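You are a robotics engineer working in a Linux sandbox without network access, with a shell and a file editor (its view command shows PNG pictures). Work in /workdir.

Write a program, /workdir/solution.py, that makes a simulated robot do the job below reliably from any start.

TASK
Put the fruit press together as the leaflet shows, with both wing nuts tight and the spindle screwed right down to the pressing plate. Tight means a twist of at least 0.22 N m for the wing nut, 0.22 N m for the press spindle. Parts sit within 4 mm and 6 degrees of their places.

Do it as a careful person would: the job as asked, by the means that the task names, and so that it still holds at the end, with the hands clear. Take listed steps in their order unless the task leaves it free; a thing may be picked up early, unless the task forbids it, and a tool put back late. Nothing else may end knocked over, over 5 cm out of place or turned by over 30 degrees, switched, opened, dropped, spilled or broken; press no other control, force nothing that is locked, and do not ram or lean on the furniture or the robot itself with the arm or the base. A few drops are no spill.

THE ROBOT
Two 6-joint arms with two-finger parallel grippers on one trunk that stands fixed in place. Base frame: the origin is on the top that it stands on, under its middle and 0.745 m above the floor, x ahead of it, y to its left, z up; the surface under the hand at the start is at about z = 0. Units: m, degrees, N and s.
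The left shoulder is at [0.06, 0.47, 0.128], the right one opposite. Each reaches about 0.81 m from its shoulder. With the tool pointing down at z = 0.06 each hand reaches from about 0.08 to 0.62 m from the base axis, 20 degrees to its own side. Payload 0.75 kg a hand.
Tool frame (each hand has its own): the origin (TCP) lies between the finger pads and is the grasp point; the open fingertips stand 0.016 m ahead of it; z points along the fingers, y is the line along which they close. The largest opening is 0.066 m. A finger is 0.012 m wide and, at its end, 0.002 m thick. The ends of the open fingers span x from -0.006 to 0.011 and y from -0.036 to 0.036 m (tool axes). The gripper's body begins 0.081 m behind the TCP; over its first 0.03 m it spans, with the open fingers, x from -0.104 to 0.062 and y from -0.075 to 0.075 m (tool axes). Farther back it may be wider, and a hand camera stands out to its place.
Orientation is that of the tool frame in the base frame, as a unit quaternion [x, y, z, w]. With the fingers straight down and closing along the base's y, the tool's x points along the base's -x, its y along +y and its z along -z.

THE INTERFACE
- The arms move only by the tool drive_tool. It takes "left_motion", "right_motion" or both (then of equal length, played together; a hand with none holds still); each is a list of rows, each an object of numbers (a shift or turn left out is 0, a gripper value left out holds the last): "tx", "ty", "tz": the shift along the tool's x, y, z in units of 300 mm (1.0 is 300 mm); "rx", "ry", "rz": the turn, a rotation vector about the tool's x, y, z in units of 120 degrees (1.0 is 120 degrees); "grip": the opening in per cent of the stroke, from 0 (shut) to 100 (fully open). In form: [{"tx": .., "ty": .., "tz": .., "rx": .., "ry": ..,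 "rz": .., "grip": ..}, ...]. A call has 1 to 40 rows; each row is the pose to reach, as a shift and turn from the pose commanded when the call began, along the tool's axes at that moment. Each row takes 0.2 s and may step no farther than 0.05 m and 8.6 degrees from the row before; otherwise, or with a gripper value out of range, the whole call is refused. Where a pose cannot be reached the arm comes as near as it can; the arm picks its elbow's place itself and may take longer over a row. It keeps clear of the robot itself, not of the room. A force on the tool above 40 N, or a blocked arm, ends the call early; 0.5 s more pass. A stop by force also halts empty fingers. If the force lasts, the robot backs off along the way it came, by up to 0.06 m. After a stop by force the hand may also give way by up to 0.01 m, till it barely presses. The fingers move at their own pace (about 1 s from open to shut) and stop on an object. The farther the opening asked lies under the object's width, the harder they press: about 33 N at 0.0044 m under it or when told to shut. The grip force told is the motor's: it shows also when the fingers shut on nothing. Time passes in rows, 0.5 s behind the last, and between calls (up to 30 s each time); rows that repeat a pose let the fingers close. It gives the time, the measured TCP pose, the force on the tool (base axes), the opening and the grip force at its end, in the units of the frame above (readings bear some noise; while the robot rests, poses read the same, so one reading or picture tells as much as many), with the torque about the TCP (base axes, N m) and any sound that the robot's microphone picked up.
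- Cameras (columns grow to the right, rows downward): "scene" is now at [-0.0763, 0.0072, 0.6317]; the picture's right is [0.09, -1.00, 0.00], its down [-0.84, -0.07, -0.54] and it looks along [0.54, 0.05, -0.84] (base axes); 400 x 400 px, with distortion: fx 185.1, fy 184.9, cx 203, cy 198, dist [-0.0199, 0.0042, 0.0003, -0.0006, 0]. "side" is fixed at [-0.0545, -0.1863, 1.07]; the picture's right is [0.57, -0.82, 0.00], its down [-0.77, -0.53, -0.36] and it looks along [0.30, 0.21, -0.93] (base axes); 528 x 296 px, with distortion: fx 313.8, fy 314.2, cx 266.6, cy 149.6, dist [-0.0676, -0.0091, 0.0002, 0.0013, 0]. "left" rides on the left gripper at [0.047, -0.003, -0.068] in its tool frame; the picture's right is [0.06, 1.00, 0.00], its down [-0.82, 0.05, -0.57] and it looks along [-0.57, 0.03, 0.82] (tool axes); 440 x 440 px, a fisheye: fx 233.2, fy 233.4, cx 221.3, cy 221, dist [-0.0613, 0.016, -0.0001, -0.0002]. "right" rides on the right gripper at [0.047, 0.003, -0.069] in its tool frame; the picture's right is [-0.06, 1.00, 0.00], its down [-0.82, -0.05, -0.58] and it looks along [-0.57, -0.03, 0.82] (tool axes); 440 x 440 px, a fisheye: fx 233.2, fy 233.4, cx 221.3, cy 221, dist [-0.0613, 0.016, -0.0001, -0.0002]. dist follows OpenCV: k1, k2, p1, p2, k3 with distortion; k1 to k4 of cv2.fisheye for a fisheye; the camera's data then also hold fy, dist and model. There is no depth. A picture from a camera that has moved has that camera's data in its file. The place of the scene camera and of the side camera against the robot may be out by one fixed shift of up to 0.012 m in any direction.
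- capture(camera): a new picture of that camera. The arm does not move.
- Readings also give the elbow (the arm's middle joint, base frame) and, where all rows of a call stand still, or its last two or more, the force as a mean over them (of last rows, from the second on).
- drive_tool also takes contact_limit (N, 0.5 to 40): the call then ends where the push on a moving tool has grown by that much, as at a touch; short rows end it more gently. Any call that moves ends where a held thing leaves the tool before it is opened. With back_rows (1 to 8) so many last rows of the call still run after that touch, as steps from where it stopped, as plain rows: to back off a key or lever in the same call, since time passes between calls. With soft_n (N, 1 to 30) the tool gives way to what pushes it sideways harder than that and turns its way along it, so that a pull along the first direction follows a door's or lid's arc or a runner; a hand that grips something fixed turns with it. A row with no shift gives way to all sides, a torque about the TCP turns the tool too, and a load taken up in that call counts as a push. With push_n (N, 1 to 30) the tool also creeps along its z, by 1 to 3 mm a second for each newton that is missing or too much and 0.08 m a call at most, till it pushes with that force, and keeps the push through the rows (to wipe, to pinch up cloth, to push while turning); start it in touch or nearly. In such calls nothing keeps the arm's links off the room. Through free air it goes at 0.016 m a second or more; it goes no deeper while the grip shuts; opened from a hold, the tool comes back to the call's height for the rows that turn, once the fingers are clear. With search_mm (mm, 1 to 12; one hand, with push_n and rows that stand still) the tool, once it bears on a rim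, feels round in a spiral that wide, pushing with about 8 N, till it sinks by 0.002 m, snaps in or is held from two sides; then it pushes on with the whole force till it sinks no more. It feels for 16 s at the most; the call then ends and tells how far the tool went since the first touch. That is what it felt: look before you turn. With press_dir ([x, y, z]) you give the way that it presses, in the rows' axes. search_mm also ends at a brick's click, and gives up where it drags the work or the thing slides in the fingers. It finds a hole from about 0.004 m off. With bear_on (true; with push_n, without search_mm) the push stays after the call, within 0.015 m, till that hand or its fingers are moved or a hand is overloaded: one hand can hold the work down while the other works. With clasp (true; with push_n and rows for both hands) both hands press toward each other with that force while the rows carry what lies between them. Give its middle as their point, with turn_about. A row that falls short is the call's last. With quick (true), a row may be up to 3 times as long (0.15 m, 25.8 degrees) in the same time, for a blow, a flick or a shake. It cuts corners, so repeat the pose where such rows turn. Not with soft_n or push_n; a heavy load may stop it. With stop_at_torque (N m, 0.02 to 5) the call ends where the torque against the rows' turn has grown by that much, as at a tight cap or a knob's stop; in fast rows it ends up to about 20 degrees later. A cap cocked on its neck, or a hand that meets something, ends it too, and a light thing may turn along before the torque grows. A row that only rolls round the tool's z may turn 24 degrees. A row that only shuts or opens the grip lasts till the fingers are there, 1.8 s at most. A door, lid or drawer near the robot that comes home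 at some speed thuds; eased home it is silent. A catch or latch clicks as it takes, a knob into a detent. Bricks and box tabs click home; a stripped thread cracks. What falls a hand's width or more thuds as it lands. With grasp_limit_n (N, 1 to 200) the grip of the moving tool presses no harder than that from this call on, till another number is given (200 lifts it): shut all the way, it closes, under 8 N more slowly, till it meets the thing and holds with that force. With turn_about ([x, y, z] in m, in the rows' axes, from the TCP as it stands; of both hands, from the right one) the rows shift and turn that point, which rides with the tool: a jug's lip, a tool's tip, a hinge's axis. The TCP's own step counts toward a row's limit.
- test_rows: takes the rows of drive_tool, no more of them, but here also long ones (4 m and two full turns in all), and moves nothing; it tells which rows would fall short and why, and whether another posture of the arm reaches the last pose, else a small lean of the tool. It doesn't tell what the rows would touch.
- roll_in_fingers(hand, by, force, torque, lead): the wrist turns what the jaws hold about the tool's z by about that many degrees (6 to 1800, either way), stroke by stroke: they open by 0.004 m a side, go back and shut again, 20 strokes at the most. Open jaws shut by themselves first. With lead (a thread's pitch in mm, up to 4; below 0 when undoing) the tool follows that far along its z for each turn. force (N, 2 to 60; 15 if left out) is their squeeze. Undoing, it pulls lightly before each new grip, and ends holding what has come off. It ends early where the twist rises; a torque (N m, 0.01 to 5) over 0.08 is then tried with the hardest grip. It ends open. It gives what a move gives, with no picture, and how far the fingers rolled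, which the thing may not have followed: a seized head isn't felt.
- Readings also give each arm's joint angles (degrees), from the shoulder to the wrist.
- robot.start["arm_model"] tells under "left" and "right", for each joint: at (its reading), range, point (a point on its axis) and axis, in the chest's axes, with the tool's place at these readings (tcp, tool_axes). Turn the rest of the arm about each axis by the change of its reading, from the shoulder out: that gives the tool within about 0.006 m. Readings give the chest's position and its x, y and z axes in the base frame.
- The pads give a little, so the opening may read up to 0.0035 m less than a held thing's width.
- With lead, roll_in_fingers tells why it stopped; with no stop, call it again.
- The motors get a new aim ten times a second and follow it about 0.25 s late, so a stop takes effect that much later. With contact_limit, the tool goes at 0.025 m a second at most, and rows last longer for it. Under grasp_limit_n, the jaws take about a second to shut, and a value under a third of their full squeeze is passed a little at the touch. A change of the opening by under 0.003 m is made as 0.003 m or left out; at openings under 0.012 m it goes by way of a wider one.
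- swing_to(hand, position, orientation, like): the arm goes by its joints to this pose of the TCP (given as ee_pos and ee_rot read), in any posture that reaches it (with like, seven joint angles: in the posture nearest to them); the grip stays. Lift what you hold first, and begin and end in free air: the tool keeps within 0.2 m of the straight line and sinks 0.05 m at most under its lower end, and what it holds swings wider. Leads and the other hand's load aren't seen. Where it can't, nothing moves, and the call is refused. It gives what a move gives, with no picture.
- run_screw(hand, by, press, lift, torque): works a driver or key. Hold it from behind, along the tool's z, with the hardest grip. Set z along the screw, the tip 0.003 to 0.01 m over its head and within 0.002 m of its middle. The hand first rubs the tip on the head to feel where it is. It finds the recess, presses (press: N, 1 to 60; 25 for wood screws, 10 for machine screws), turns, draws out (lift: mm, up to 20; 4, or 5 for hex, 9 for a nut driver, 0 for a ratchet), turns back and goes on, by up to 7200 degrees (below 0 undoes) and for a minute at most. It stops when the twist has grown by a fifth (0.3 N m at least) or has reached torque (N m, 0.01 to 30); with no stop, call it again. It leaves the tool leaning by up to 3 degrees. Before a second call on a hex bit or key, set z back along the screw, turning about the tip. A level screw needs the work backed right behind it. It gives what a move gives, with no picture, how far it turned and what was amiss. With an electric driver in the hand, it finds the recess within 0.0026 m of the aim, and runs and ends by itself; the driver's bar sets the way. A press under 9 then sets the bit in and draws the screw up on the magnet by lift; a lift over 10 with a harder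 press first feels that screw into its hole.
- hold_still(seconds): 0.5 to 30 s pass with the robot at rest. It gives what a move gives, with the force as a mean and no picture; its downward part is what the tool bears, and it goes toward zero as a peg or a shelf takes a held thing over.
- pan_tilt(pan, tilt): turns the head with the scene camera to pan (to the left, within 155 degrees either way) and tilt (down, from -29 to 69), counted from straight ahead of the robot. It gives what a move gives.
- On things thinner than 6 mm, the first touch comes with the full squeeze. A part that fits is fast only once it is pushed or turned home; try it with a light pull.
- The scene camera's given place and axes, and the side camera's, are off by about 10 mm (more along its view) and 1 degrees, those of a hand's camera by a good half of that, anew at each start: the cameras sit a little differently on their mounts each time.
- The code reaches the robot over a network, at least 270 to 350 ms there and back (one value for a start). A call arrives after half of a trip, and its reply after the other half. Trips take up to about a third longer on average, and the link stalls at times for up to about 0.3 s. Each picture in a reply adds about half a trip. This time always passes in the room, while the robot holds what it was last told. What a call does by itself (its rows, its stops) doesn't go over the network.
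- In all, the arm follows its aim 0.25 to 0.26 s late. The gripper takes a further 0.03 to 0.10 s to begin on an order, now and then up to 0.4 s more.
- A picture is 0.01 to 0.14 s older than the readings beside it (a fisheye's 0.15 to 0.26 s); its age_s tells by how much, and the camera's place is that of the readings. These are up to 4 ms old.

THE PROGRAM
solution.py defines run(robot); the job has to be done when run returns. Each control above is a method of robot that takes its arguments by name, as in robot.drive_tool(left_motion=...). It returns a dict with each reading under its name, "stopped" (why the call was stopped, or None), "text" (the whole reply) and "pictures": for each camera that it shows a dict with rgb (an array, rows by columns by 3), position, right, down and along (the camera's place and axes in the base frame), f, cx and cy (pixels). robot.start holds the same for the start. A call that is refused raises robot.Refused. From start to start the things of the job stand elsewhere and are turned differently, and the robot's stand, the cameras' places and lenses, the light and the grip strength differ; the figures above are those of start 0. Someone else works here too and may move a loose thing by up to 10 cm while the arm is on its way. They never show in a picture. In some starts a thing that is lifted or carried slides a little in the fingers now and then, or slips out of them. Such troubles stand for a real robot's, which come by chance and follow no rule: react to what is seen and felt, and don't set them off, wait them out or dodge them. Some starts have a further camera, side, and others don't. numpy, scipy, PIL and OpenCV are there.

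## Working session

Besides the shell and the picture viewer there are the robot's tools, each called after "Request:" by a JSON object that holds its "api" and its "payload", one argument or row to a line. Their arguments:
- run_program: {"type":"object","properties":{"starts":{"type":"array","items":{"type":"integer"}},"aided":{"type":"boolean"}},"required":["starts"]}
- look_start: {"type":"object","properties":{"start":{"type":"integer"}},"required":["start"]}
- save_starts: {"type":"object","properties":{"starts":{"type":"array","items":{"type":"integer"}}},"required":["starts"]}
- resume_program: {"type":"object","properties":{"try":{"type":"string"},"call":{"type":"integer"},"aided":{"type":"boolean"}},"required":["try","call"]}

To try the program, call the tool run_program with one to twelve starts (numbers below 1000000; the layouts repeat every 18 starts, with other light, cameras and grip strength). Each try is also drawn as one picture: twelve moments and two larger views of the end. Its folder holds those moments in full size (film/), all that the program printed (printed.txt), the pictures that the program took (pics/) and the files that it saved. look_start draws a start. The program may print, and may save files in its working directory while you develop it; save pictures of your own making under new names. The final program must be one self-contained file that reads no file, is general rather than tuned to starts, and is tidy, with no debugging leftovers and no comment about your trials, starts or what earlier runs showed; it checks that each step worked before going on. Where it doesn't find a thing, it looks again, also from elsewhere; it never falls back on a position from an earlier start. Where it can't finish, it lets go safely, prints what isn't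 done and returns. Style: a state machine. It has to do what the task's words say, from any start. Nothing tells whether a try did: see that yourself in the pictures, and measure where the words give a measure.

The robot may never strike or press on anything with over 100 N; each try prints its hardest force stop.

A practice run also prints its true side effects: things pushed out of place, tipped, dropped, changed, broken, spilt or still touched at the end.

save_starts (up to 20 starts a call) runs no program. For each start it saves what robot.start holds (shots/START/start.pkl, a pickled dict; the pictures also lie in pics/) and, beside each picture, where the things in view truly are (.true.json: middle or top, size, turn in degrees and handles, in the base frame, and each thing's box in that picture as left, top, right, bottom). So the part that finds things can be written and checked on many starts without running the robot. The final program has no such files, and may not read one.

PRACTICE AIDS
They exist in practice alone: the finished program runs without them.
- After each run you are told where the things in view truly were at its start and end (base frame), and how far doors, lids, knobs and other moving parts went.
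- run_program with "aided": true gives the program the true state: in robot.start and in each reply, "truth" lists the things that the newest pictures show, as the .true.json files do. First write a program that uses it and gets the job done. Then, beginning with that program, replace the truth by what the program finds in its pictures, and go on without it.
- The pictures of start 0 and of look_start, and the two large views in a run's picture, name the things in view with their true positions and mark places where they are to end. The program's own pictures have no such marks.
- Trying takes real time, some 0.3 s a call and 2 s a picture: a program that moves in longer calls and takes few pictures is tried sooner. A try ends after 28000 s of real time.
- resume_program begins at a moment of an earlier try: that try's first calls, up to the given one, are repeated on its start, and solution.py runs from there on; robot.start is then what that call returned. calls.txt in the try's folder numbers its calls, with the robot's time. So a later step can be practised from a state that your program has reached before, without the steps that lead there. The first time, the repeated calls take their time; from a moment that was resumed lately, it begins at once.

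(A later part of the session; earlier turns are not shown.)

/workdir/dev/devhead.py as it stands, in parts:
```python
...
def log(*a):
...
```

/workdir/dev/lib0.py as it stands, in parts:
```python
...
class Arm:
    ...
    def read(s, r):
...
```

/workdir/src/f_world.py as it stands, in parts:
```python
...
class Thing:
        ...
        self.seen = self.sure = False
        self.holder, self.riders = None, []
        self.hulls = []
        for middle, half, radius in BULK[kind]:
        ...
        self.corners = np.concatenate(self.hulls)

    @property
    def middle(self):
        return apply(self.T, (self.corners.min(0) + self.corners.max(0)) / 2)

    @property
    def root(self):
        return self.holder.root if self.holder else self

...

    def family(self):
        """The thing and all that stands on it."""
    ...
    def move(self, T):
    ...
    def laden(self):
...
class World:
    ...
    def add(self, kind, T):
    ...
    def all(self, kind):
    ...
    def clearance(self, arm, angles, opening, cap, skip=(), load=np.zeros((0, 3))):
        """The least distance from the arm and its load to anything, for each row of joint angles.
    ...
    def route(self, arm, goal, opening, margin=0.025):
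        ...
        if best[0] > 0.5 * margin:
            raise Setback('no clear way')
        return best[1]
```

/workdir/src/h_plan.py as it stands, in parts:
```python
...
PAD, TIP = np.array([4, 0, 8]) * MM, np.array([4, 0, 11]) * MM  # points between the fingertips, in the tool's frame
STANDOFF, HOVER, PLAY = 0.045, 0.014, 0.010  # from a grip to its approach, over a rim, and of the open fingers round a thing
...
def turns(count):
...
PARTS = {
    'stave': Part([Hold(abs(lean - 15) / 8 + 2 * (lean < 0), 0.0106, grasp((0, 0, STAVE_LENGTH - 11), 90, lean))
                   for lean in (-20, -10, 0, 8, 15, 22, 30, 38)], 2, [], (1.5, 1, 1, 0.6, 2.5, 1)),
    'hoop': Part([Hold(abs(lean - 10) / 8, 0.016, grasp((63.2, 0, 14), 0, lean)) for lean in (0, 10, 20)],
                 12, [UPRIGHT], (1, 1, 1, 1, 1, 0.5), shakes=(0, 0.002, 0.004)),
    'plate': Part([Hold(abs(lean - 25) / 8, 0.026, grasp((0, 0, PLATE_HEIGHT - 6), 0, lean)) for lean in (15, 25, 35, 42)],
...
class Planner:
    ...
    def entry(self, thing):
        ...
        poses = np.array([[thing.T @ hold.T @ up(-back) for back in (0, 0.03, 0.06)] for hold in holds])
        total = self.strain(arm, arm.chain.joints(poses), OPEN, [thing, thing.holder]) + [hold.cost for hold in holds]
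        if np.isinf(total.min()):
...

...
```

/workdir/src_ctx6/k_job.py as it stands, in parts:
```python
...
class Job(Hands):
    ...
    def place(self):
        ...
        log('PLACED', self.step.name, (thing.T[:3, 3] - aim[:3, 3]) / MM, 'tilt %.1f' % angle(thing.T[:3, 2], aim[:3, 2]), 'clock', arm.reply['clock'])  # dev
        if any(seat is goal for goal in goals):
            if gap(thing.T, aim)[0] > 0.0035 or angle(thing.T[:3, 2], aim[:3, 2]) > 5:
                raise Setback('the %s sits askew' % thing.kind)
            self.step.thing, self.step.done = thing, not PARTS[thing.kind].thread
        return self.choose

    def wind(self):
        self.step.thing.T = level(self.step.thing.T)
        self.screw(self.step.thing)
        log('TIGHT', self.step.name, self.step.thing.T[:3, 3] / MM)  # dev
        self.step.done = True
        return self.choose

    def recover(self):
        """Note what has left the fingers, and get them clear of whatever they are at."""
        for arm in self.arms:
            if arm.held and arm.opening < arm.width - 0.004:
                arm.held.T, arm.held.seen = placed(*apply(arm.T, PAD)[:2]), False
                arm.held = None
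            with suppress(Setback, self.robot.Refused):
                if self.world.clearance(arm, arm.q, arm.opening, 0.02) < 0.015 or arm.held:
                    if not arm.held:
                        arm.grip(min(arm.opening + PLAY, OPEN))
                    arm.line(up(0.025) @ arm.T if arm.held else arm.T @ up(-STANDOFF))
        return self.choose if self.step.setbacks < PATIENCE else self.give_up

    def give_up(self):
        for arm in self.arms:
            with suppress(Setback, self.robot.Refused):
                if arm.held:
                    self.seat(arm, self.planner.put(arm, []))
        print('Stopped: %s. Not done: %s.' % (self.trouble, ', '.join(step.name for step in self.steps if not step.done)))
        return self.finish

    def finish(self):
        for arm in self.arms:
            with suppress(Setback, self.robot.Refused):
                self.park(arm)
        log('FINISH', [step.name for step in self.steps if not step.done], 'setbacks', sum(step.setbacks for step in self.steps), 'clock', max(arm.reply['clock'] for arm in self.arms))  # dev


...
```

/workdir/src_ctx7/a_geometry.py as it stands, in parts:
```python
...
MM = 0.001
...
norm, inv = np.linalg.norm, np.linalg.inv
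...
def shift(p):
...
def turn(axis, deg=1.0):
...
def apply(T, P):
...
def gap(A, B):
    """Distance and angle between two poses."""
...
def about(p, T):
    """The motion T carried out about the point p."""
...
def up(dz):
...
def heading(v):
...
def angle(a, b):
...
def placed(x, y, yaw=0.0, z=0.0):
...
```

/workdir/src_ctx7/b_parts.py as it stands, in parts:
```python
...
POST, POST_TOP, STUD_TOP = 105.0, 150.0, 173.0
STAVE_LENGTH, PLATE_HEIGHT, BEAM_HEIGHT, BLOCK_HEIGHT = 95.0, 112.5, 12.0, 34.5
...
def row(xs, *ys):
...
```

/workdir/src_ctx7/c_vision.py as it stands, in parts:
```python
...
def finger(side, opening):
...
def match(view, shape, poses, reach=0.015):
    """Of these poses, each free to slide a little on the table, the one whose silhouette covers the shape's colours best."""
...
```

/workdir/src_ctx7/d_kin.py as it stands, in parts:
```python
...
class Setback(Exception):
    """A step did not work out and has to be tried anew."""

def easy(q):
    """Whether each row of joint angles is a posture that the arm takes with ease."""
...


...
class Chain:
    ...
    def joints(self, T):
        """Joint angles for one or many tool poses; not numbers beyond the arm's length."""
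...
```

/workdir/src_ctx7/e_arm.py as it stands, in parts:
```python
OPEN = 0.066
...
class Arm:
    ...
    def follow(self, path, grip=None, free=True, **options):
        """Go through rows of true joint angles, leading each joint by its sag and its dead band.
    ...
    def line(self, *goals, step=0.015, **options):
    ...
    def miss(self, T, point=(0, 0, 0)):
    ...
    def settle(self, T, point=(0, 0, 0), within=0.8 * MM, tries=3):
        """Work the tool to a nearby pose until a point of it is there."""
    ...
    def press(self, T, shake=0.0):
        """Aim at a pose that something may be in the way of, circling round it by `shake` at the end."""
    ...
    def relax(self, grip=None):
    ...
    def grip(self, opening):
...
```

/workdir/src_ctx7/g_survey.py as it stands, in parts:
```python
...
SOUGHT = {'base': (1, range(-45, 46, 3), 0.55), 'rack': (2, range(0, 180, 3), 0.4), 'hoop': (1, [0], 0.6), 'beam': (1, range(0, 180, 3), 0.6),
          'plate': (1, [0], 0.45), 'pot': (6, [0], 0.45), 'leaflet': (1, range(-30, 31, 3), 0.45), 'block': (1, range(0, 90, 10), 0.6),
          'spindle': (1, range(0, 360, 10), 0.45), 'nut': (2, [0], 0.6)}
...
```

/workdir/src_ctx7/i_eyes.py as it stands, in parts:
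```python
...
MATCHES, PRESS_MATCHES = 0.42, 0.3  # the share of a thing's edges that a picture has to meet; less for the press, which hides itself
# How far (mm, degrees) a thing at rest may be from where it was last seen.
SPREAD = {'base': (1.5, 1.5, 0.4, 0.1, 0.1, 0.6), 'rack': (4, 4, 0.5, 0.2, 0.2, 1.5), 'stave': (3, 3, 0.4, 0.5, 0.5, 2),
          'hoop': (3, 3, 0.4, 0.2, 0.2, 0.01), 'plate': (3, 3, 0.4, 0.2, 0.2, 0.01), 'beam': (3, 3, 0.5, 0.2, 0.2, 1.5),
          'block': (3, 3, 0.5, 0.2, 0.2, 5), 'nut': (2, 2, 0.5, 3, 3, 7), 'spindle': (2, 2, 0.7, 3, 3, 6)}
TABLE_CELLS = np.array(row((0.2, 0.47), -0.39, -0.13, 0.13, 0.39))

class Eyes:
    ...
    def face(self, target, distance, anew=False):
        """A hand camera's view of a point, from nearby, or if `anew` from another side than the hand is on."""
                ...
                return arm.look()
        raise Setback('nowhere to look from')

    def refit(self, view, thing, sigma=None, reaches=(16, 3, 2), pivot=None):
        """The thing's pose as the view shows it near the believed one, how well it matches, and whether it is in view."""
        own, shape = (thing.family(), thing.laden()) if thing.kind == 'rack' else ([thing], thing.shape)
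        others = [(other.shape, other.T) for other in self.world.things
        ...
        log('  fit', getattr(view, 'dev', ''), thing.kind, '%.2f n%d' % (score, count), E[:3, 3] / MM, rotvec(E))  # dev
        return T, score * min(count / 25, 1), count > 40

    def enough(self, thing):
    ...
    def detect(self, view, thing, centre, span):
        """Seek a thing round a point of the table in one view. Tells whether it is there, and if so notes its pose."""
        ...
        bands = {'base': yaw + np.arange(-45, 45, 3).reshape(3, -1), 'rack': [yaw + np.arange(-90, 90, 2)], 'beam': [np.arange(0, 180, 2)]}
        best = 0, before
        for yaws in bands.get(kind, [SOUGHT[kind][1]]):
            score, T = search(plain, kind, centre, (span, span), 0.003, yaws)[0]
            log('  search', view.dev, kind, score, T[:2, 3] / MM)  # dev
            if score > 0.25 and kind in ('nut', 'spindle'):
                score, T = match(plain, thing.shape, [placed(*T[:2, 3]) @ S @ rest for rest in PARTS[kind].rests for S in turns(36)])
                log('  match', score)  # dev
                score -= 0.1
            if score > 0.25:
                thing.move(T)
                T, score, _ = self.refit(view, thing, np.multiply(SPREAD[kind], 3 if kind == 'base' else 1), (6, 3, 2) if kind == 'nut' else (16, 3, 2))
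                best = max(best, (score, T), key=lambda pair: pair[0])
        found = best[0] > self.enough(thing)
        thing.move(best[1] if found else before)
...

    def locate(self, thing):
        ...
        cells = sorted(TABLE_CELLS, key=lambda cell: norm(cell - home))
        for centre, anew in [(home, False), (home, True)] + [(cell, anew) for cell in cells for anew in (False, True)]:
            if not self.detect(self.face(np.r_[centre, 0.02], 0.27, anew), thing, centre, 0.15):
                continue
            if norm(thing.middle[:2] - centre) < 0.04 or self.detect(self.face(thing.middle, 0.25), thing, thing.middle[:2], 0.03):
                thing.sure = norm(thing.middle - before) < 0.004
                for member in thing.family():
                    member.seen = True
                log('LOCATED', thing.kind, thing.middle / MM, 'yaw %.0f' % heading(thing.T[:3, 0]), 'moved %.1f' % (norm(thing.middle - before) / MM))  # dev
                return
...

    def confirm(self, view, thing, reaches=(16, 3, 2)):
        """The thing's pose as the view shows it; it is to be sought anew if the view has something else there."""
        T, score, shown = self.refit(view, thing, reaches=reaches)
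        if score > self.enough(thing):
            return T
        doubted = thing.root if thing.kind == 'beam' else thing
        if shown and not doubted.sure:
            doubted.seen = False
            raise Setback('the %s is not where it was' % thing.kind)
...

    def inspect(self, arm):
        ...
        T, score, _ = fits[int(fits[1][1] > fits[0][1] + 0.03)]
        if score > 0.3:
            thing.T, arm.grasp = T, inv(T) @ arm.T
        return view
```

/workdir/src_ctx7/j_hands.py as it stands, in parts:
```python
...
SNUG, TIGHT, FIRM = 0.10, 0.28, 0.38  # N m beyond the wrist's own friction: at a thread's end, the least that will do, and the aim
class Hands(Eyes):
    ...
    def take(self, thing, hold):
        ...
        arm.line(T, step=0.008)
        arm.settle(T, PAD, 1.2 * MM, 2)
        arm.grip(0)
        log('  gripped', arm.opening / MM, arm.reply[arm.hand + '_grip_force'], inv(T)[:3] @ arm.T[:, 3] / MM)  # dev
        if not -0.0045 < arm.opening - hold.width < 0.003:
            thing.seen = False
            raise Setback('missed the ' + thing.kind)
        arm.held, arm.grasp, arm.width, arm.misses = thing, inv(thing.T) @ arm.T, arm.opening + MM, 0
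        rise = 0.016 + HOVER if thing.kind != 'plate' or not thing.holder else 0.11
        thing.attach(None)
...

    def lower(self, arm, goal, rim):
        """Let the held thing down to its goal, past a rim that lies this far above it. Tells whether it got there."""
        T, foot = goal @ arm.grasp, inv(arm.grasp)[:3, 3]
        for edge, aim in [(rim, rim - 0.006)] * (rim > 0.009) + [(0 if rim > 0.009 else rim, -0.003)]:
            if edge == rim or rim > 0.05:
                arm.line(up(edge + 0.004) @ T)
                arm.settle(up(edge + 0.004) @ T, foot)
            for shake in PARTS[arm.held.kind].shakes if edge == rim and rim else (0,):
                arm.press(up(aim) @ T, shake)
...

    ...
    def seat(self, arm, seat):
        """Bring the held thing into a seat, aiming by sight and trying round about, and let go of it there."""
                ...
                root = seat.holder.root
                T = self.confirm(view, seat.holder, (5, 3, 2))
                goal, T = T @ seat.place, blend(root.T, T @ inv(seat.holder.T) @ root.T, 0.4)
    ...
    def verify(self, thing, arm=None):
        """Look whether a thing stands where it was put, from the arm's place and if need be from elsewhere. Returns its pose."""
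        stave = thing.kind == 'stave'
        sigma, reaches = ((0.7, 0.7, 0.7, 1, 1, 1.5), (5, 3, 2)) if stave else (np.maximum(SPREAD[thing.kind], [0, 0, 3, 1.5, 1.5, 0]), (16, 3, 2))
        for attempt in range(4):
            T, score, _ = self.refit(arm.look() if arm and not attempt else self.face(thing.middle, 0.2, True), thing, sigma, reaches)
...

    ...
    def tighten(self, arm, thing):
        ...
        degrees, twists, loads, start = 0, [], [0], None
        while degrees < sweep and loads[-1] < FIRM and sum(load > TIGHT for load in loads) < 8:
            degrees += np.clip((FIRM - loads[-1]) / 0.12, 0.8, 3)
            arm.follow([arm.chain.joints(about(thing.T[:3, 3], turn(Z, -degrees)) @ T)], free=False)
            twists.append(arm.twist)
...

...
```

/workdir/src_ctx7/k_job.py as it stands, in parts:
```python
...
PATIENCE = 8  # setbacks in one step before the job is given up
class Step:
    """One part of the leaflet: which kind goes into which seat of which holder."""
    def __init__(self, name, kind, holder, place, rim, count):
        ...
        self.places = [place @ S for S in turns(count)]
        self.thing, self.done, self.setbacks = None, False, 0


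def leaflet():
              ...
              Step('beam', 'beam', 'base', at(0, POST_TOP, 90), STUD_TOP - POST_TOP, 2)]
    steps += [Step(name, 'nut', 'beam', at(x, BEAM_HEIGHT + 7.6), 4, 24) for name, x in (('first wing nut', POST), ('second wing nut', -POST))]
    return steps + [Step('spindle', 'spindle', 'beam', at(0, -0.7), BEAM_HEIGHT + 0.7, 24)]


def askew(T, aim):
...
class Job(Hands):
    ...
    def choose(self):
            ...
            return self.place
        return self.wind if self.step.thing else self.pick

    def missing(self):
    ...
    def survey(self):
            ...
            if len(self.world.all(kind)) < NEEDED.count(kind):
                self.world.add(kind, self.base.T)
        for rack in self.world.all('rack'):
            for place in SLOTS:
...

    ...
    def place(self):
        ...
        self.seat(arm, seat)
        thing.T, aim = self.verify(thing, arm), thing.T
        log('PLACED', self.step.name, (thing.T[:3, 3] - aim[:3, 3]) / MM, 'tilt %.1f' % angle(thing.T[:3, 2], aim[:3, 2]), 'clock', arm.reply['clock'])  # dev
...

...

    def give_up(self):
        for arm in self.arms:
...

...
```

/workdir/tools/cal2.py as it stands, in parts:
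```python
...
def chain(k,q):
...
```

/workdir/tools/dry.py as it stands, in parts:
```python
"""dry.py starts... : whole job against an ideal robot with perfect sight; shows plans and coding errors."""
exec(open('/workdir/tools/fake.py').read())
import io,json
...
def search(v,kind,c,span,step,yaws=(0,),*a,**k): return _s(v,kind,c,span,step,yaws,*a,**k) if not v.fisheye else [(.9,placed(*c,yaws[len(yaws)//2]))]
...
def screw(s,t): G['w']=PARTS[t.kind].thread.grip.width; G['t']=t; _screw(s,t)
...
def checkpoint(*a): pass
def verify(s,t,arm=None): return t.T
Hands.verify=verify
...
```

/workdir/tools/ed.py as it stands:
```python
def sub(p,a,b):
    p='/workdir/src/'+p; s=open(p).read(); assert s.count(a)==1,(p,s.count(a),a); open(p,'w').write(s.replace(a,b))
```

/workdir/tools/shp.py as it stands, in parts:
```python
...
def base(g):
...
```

```bash
cd /workdir && cat > /tmp/e2.py <<'E'
import sys; sys.path.insert(0,'/workdir/tools')
from ed import sub
# arm
sub('e_arm.py','''    @property
    def twist(self):''','''    @property
    def height(self):
        """How far the lowest fingertip is above the table."""
        return min(apply(self.T, finger(side, self.opening)[:2])[:, 2].min() for side in (1, -1))

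    @property
    def twist(self):''')
# plan
sub('h_plan.py',"OPEN, [thing, thing.holder])","OPEN, [thing, *self.world.all('beam')])")
# eyes
sub('i_eyes.py',"SPREAD = {'base': (1.5, 1.5, 0.4, 0.1, 0.1, 0.6)","SPREAD = {'base': (1, 1, 0.4, 0.1, 0.1, 0.4)")
sub('i_eyes.py',"TABLE_CELLS = np.array(row((0.2, 0.47), -0.39, -0.13, 0.13, 0.39))","TABLE_CELLS = np.array(row((0.14, 0.36, 0.57), -0.42, -0.14, 0.14, 0.42))")
sub('i_eyes.py','''    def refit(self, view, thing, sigma=None, reaches=(16, 3, 2), pivot=None):
        """The thing's pose as the view shows it near the believed one, how well it matches, and whether it is in view."""
        own, shape = (thing.family(), thing.laden()) if thing.kind == 'rack' else ([thing], thing.shape)''','''    def refit(self, view, thing, sigma=None, reaches=(16, 3, 2), pivot=None, laden=False):
        """The thing's pose as the view shows it near the believed one, how well it matches, and how many edge points are in view."""
        own, shape = (thing.family(), thing.laden()) if laden or thing.kind == 'rack' else ([thing], thing.shape)''')
sub('i_eyes.py',"return T, score * min(count / 25, 1), count > 40","return T, score * min(count / 25, 1), count")
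sub('i_eyes.py','''        best = 0, before
        for yaws in bands.get(kind, [SOUGHT[kind][1]]):
            score, T = search(plain, kind, centre, (span, span), 0.003, yaws)[0]
            log('  search', view.dev, kind, score, T[:2, 3] / MM)  # dev
            if score > 0.25 and kind in ('nut', 'spindle'):
                score, T = match(plain, thing.shape, [placed(*T[:2, 3]) @ S @ rest for rest in PARTS[kind].rests for S in turns(36)])
                log('  match', score)  # dev
                score -= 0.1
            if score > 0.25:
                thing.move(T)
                T, score, _ = self.refit(view, thing, np.multiply(SPREAD[kind], 3 if kind == 'base' else 1), (6, 3, 2) if kind == 'nut' else (16, 3, 2))
                best = max(best, (score, T), key=lambda pair: pair[0])
''','''        guesses, best = [before] * (kind == 'base' and norm(before[:2, 3] - centre) < span), (0, before)
        for yaws in bands.get(kind, [SOUGHT[kind][1]]):
            score, T = search(plain, kind, centre, (span, span), 0.003, yaws)[0]
            log('  search', view.dev, kind, score, T[:2, 3] / MM)  # dev
            if score > 0.25 and kind in ('nut', 'spindle'):
                score, T = match(plain, thing.shape, [placed(*T[:2, 3]) @ S @ rest for rest in PARTS[kind].rests for S in turns(36)])
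                log('  match', score)  # dev
                score -= 0.1
            guesses += [T] * (score > (0.1 if kind == 'base' else 0.25))
        for T in guesses:
            thing.move(T)
            sigma = np.multiply(SPREAD[kind], [6, 6, 1, 1, 1, 6] if kind == 'base' else 1)
            T, score, _ = self.refit(view, thing, sigma, (6, 3, 2) if kind == 'nut' else (16, 3, 2), laden=True)
            best = max(best, (score, T), key=lambda pair: pair[0])
''')
sub('i_eyes.py','''        for centre, anew in [(home, False), (home, True)] + [(cell, anew) for cell in cells for anew in (False, True)]:
            if not self.detect(self.face(np.r_[centre, 0.02], 0.27, anew), thing, centre, 0.15):
                continue
            if norm(thing.middle[:2] - centre) < 0.04 or self.detect(self.face(thing.middle, 0.25), thing, thing.middle[:2], 0.03):
                thing.sure = norm(thing.middle - before) < 0.004
                for member in thing.family():
                    member.seen = True
''','''        distance = 0.33 if thing is self.base else 0.27
        for centre, anew in [(home, False), (home, True)] + [(cell, anew) for cell in cells for anew in (False, True)]:
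            with suppress(Nowhere):
                view = self.face(np.r_[centre, 0.02], distance, anew)
                if not self.detect(view, thing, centre, 0.15):
                    continue
                if norm(thing.middle[:2] - centre) > 0.04 and not self.detect(self.face(thing.middle, distance), thing, thing.middle[:2], 0.03):
                    continue
                thing.sure = norm(thing.middle - before) < 0.004
                for member in thing.family() if thing.kind == 'rack' else [thing]:
                    member.seen = True
''')
sub('i_eyes.py',"raise Setback('nowhere to look from')","raise Nowhere('nowhere to look from')")
sub('f_world.py',"raise Setback('no clear way')","raise Nowhere('no clear way')")
sub('d_kin.py','''def easy(q):''','''class Nowhere(Setback):
    """There is no place or way for the arm, which has not moved."""


def easy(q):''')
sub('i_eyes.py','''    def confirm(self, view, thing, reaches=(16, 3, 2)):
        """The thing's pose as the view shows it; it is to be sought anew if the view has something else there."""
        T, score, shown = self.refit(view, thing, reaches=reaches)
        if score > self.enough(thing):
            return T
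        doubted = thing.root if thing.kind == 'beam' else thing
        if shown and not doubted.sure:
''','''    def confirm(self, view, thing, sigma=None, reaches=(16, 3, 2)):
        """The thing's pose as the view shows it; it is to be sought anew if the view has something else there."""
        T, score, count = self.refit(view, thing, sigma, reaches)
        if score > self.enough(thing):
            return T
        doubted = thing.root if thing.kind == 'beam' else thing
        if count > 25 and score < self.enough(thing) * count / 100 and not doubted.sure:
''')
sub('i_eyes.py',"        if score > 0.3:\n            thing.T, arm.grasp","        if score > (MATCHES if thing.kind == 'spindle' else 0.3):\n            thing.T, arm.grasp")
# hands
sub('j_hands.py','''        arm.settle(T, PAD, 1.2 * MM, 2)
        arm.grip(0)
''','''        arm.settle(T, PAD, 1.2 * MM, 2)
        if arm.height < 0.008 and thing.kind != 'hoop':
            arm.press(up(-arm.height - 0.002) @ T)
            arm.relax()
            log('  table at %.1f' % (arm.height / MM), arm.miss(T, PAD) / MM, arm.reply[arm.hand + '_wrist_force'])  # dev
            thing.T = up(arm.height) @ thing.T
        arm.grip(0)
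''')
sub('j_hands.py',"        arm.held, arm.grasp, arm.width, arm.misses = thing, inv(thing.T) @ arm.T, arm.opening + MM, 0\n",
"""        slid = inv(thing.T @ hold.T)[:3] @ arm.T[:, 3] * [1, 0, 1]
        arm.held, arm.grasp, arm.width, arm.misses = thing, hold.T @ shift(slid), arm.opening + MM, 0
""")
sub('j_hands.py','''        T, foot = goal @ arm.grasp, inv(arm.grasp)[:3, 3]
        for edge, aim in [(rim, rim - 0.006)] * (rim > 0.009) + [(0 if rim > 0.009 else rim, -0.003)]:''','''        T, foot = goal @ arm.grasp, inv(arm.grasp)[:3, 3]
        if not rim:
            arm.line(T, step=0.008, free=False)
            return True
        for edge, aim in [(rim, rim - 0.006)] * (rim > 0.009) + [(0 if rim > 0.009 else rim, -0.003)]:''')
sub('j_hands.py',"if edge == rim and rim else (0,):","if edge == rim else (0,):")
sub('j_hands.py',"T = self.confirm(view, seat.holder, (5, 3, 2))","T = self.confirm(view, seat.holder, SPREAD[root.kind], (5, 3, 2))")
sub('j_hands.py','''        stave = thing.kind == 'stave'
        sigma, reaches = ((0.7, 0.7, 0.7, 1, 1, 1.5), (5, 3, 2)) if stave else (np.maximum(SPREAD[thing.kind], [0, 0, 3, 1.5, 1.5, 0]), (16, 3, 2))
''','''        stave, tilt = thing.kind == 'stave', 4 if thing.kind == 'spindle' else 1.5
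        sigma, reaches = ((0.7, 0.7, 0.7, 1, 1, 1.5), (5, 3, 2)) if stave else (np.maximum(SPREAD[thing.kind], [0, 0, 3, tilt, tilt, 0]), (16, 3, 2))
''')
sub('j_hands.py','''        while degrees < sweep and loads[-1] < FIRM and sum(load > TIGHT for load in loads) < 8:
            degrees += np.clip((FIRM - loads[-1]) / 0.12, 0.8, 3)
            arm.follow([arm.chain.joints(about(thing.T[:3, 3], turn(Z, -degrees)) @ T)], free=False)''','''        while degrees < sweep and loads[-1] < FIRM and sum(load > TIGHT for load in loads) < 6:
            degrees += np.clip((FIRM - max(loads)) / 0.12, 0.8, 3)
            arm.follow([arm.chain.joints(about(thing.T[:3, 3], turn(Z, -degrees)) @ T)], free=False, stop_at_torque=2 * FIRM)''')
# job
sub('k_job.py',"""    steps += [Step(name, 'nut', 'beam', at(x, BEAM_HEIGHT + 7.6), 4, 24) for name, x in (('first wing nut', POST), ('second wing nut', -POST))]""",
"""    steps += [Step(name, 'nut', 'base', turn(Z, yaw) @ at(POST, STUD_TOP - 3.4), 4, 24) for name, yaw in (('left wing nut', 90), ('right wing nut', -90))]""")
sub('k_job.py',"""                self.world.add(kind, self.base.T)
""","""                self.world.add(kind, (self.world.all('block') * (kind == 'spindle') + self.world.all(kind) + [self.base])[0].T)
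""")
E
python /tmp/e2.py && sed -i 's/^def verify(s,t,arm=None): return t.T/def verify(s,t,arm=None): t.seen=True; return t.T/' tools/dry.py && time python tools/dry.py 3 15 && grep -E "SETBACK|FINISH|PICK (hoop|beam|nut|spin)|PUT (hoop|beam|nut|spin)" v/dry3.txt v/dry15.txt | cut -c1-130
```

```text
3 calls 571 clock 757 cpu 18
15 calls 555 clock 740 cpu 15
v/dry3.txt:PICK hoop [444. 284.   7.] cost 7.097 detours False left hold 0.0 lean 10 [ 16.67  25.63  95.15   8.67  52.23 -48.23]
v/dry3.txt:PUT hoop cost 7.093 goal [328.   52.  110.5] [ 65.34  24.73  74.05  -6.36  88.95 140.89]
v/dry3.txt:PICK beam [ 336. -340.    6.] cost 0.0 detours False right hold 0.0 lean 30 [   6.12    4.46  135.03   43.61   46.12 -1
v/dry3.txt:PUT beam cost 0.0 goal [328.  52. 150.] [ 57.55  29.6   63.77  17.72  61.82 -37.42]
v/dry3.txt:PICK nut [ 462.1  -126.83    9.  ] cost 4.31 detours False right hold 2.6 lean 66 [  49.08   31.24   89.59  -26.33   47
v/dry3.txt:PUT nut cost 0.0 goal [328.  157.  169.6] [ 78.81  42.05  53.96 -63.59  50.13  77.15]
v/dry3.txt:PICK nut [430.72 -33.27   9.  ] cost 24.222 detours True right hold 4.3 lean -108 [43.82 57.43 38.53 17.54 88.28 75.88]
v/dry3.txt:PUT nut cost 22.752 spot [ 320. -399.   11.] [  4.93  -0.16 137.77  26.35  43.92  75.54]
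v/dry3.txt:PICK nut [ 320.  -387.5   11. ] cost 1.52 detours False right hold 1.5 lean -38 [ 44.45  24.   117.25 -34.59  82.26 153
v/dry3.txt:PUT nut cost 0.0 goal [328.  -53.  169.6] [ 72.05  31.18  58.86 -37.38  97.35 -80.43]
v/dry3.txt:PICK spindle [ 513.93 -208.74    8.89] cost 4.647 detours False right hold 1.3 lean 70 [ 35.75  40.43  70.55 -16.57  69
v/dry3.txt:PUT spindle cost 0.0 goal [328.   52.  149.3] [ 81.89  38.73  63.59 -71.8   78.32  99.01]
v/dry3.txt:FINISH [] setbacks 0 clock 757.0
v/dry15.txt:PICK hoop [400. 224.   7.] cost 7.097 detours False left hold 0.0 lean 10 [  39.72   32.84   82.53    6.68   72.47 -14
v/dry15.txt:PUT hoop cost 7.088 goal [300.    0.  110.5] [ 55.35  32.4   61.36   2.93  76.68 -17.08]
v/dry15.txt:PICK beam [ 324. -304.    6.] cost 0.0 detours False right hold 0.0 lean 30 [  13.96    3.65  136.19   46.13   42.31 -
v/dry15.txt:PUT beam cost 0.0 goal [300.   0. 150.] [ 56.45  17.83  82.46  20.89  56.64 -44.55]
v/dry15.txt:PICK nut [ 408.71 -134.31    9.  ] cost 4.347 detours False right hold 3.1 lean 78 [37.42 35.44 78.9  12.38 69.31 70.0
v/dry15.txt:PUT nut cost 1.041 goal [294.5  104.86 169.6 ] [  49.71   41.14   63.7    82.16   71.03 -101.76]
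v/dry15.txt:PICK nut [ 439.24 -215.09    9.  ] cost 4.126 detours False right hold 3.6 lean -90 [  33.36   28.56   89.97    0.    
v/dry15.txt:PUT nut cost 0.575 goal [ 305.5  -104.86  169.6 ] [ 29.56  31.83  91.61  79.59 105.3   55.16]
v/dry15.txt:PICK spindle [ 519.4  -442.      8.89] cost 3.136 detours False right hold 1.0 lean -90 [ -2.94  25.64  97.77  17.97  
v/dry15.txt:PUT spindle cost 2.182 goal [300.    0.  149.3] [ 40.99  38.54  70.98  85.93 101.31 -19.93]
v/dry15.txt:FINISH [] setbacks 0 clock 739.8
real	0m32.566s
user	0m32.269s
sys	0m0.135s
```

```bash
cd /workdir && cat > /tmp/e3.py <<'E'
import sys; sys.path.insert(0,'/workdir/tools')
from ed import sub
sub('k_job.py',"""        self.thing, self.done, self.setbacks = None, False, 0
""","""        self.thing, self.checked, self.tight, self.setbacks = None, False, False, 0

    @property
    def done(self):
        return self.checked and (self.tight or not PARTS[self.kind].thread)
""")
sub('k_job.py',"""        return self.wind if self.step.thing else self.pick
""","""        return self.pick if not self.step.thing else self.wind if self.step.checked else self.check
""")
s=open('/workdir/src/k_job.py').read()
a=s.index("        thing.T, aim = self.verify(thing, arm), thing.T"); b=s.index("    def give_up(self):")
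s=s[:a]+'''        if any(seat is goal for goal in goals):
            self.step.thing, self.step.tight, self.base.sure = thing, False, False
            return self.check(arm)
        thing.T = self.verify(thing, arm)
        return self.choose

    def check(self, arm=None):
        """Look whether the step's part sits in its place; if not, it has to be taken anew."""
        thing, self.step.thing = self.step.thing, None
        aim, thing.T = thing.T, self.verify(thing, arm)
        log('PLACED', self.step.name, (thing.T[:3, 3] - aim[:3, 3]) / MM, 'tilt %.1f' % angle(thing.T[:3, 2], aim[:3, 2]), 'clock', max(a.reply['clock'] for a in self.arms))  # dev
        if askew(thing.T, aim):
            thing.T = self.verify(thing)
            log('  second look', (thing.T[:3, 3] - aim[:3, 3]) / MM, 'tilt %.1f' % angle(thing.T[:3, 2], aim[:3, 2]))  # dev
            if askew(thing.T, aim):
                raise Setback('the %s sits askew' % thing.kind)
        thing.T = placed(*aim[:2, 3], heading(thing.T[:3, 0]), thing.T[2, 3]) if PARTS[thing.kind].thread else aim
        self.step.thing, self.step.checked = thing, True
        return self.choose

    def wind(self):
        self.screw(self.step.thing)
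        log('TIGHT', self.step.name, self.step.thing.T[:3, 3] / MM)  # dev
        self.step.tight = True
        return self.choose

    def recover(self):
        """Note what has left the fingers, and get them clear of whatever they are at."""
        for arm in self.arms:
            if arm.held and arm.opening < arm.width - 0.004:
                self.lose(arm)
            with suppress(Setback, self.robot.Refused):
                if self.world.clearance(arm, arm.q, arm.opening, 0.02) < 0.015 or arm.held:
                    if not arm.held:
                        arm.grip(min(arm.opening + PLAY, OPEN))
                    arm.line(up(0.025) @ arm.T if arm.held else arm.T @ up(-STANDOFF))
        return self.choose if self.step.setbacks < PATIENCE else self.give_up

    def lose(self, arm):
        """The held thing has fallen: it has to be found, and the press looked over if it may have been hit."""
        thing, arm.held = arm.held, None
        thing.T = arm.T @ inv(arm.grasp)
        thing.T, thing.seen = placed(*thing.middle[:2]), False
        log('LOST', thing.kind, arm.T[:3, 3] / MM)  # dev
        if gap(thing.T, self.base.T)[0] < 0.25:
            self.base.seen = False
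            for step in self.steps:
                step.checked &= step.kind == 'stave' or step.tight

'''+s[b:]
open('/workdir/src/k_job.py','w').write(s)
E
python /tmp/e3.py && python tools/dry.py 4 && grep -E "SETBACK|FINISH" v/dry4.txt; python tools/build.py
```

```text
4 calls 554 clock 734 cpu 14
FINISH [] setbacks 0 clock 733.8
1826 lines
```

```bash
cd /workdir; ls; wc -l src/*.py solution.py
```

```text
dev
old
pics
runs
shots
solution.py
src
src_ctx6
src_ctx7
start0
tools
v
   179 src/a_geometry.py
    77 src/b_parts.py
   279 src/c_vision.py
    94 src/d_kin.py
   178 src/e_arm.py
   159 src/f_world.py
    64 src/g_survey.py
   181 src/h_plan.py
   138 src/i_eyes.py
   206 src/j_hands.py
   226 src/k_job.py
  1826 solution.py
  3607 total
```

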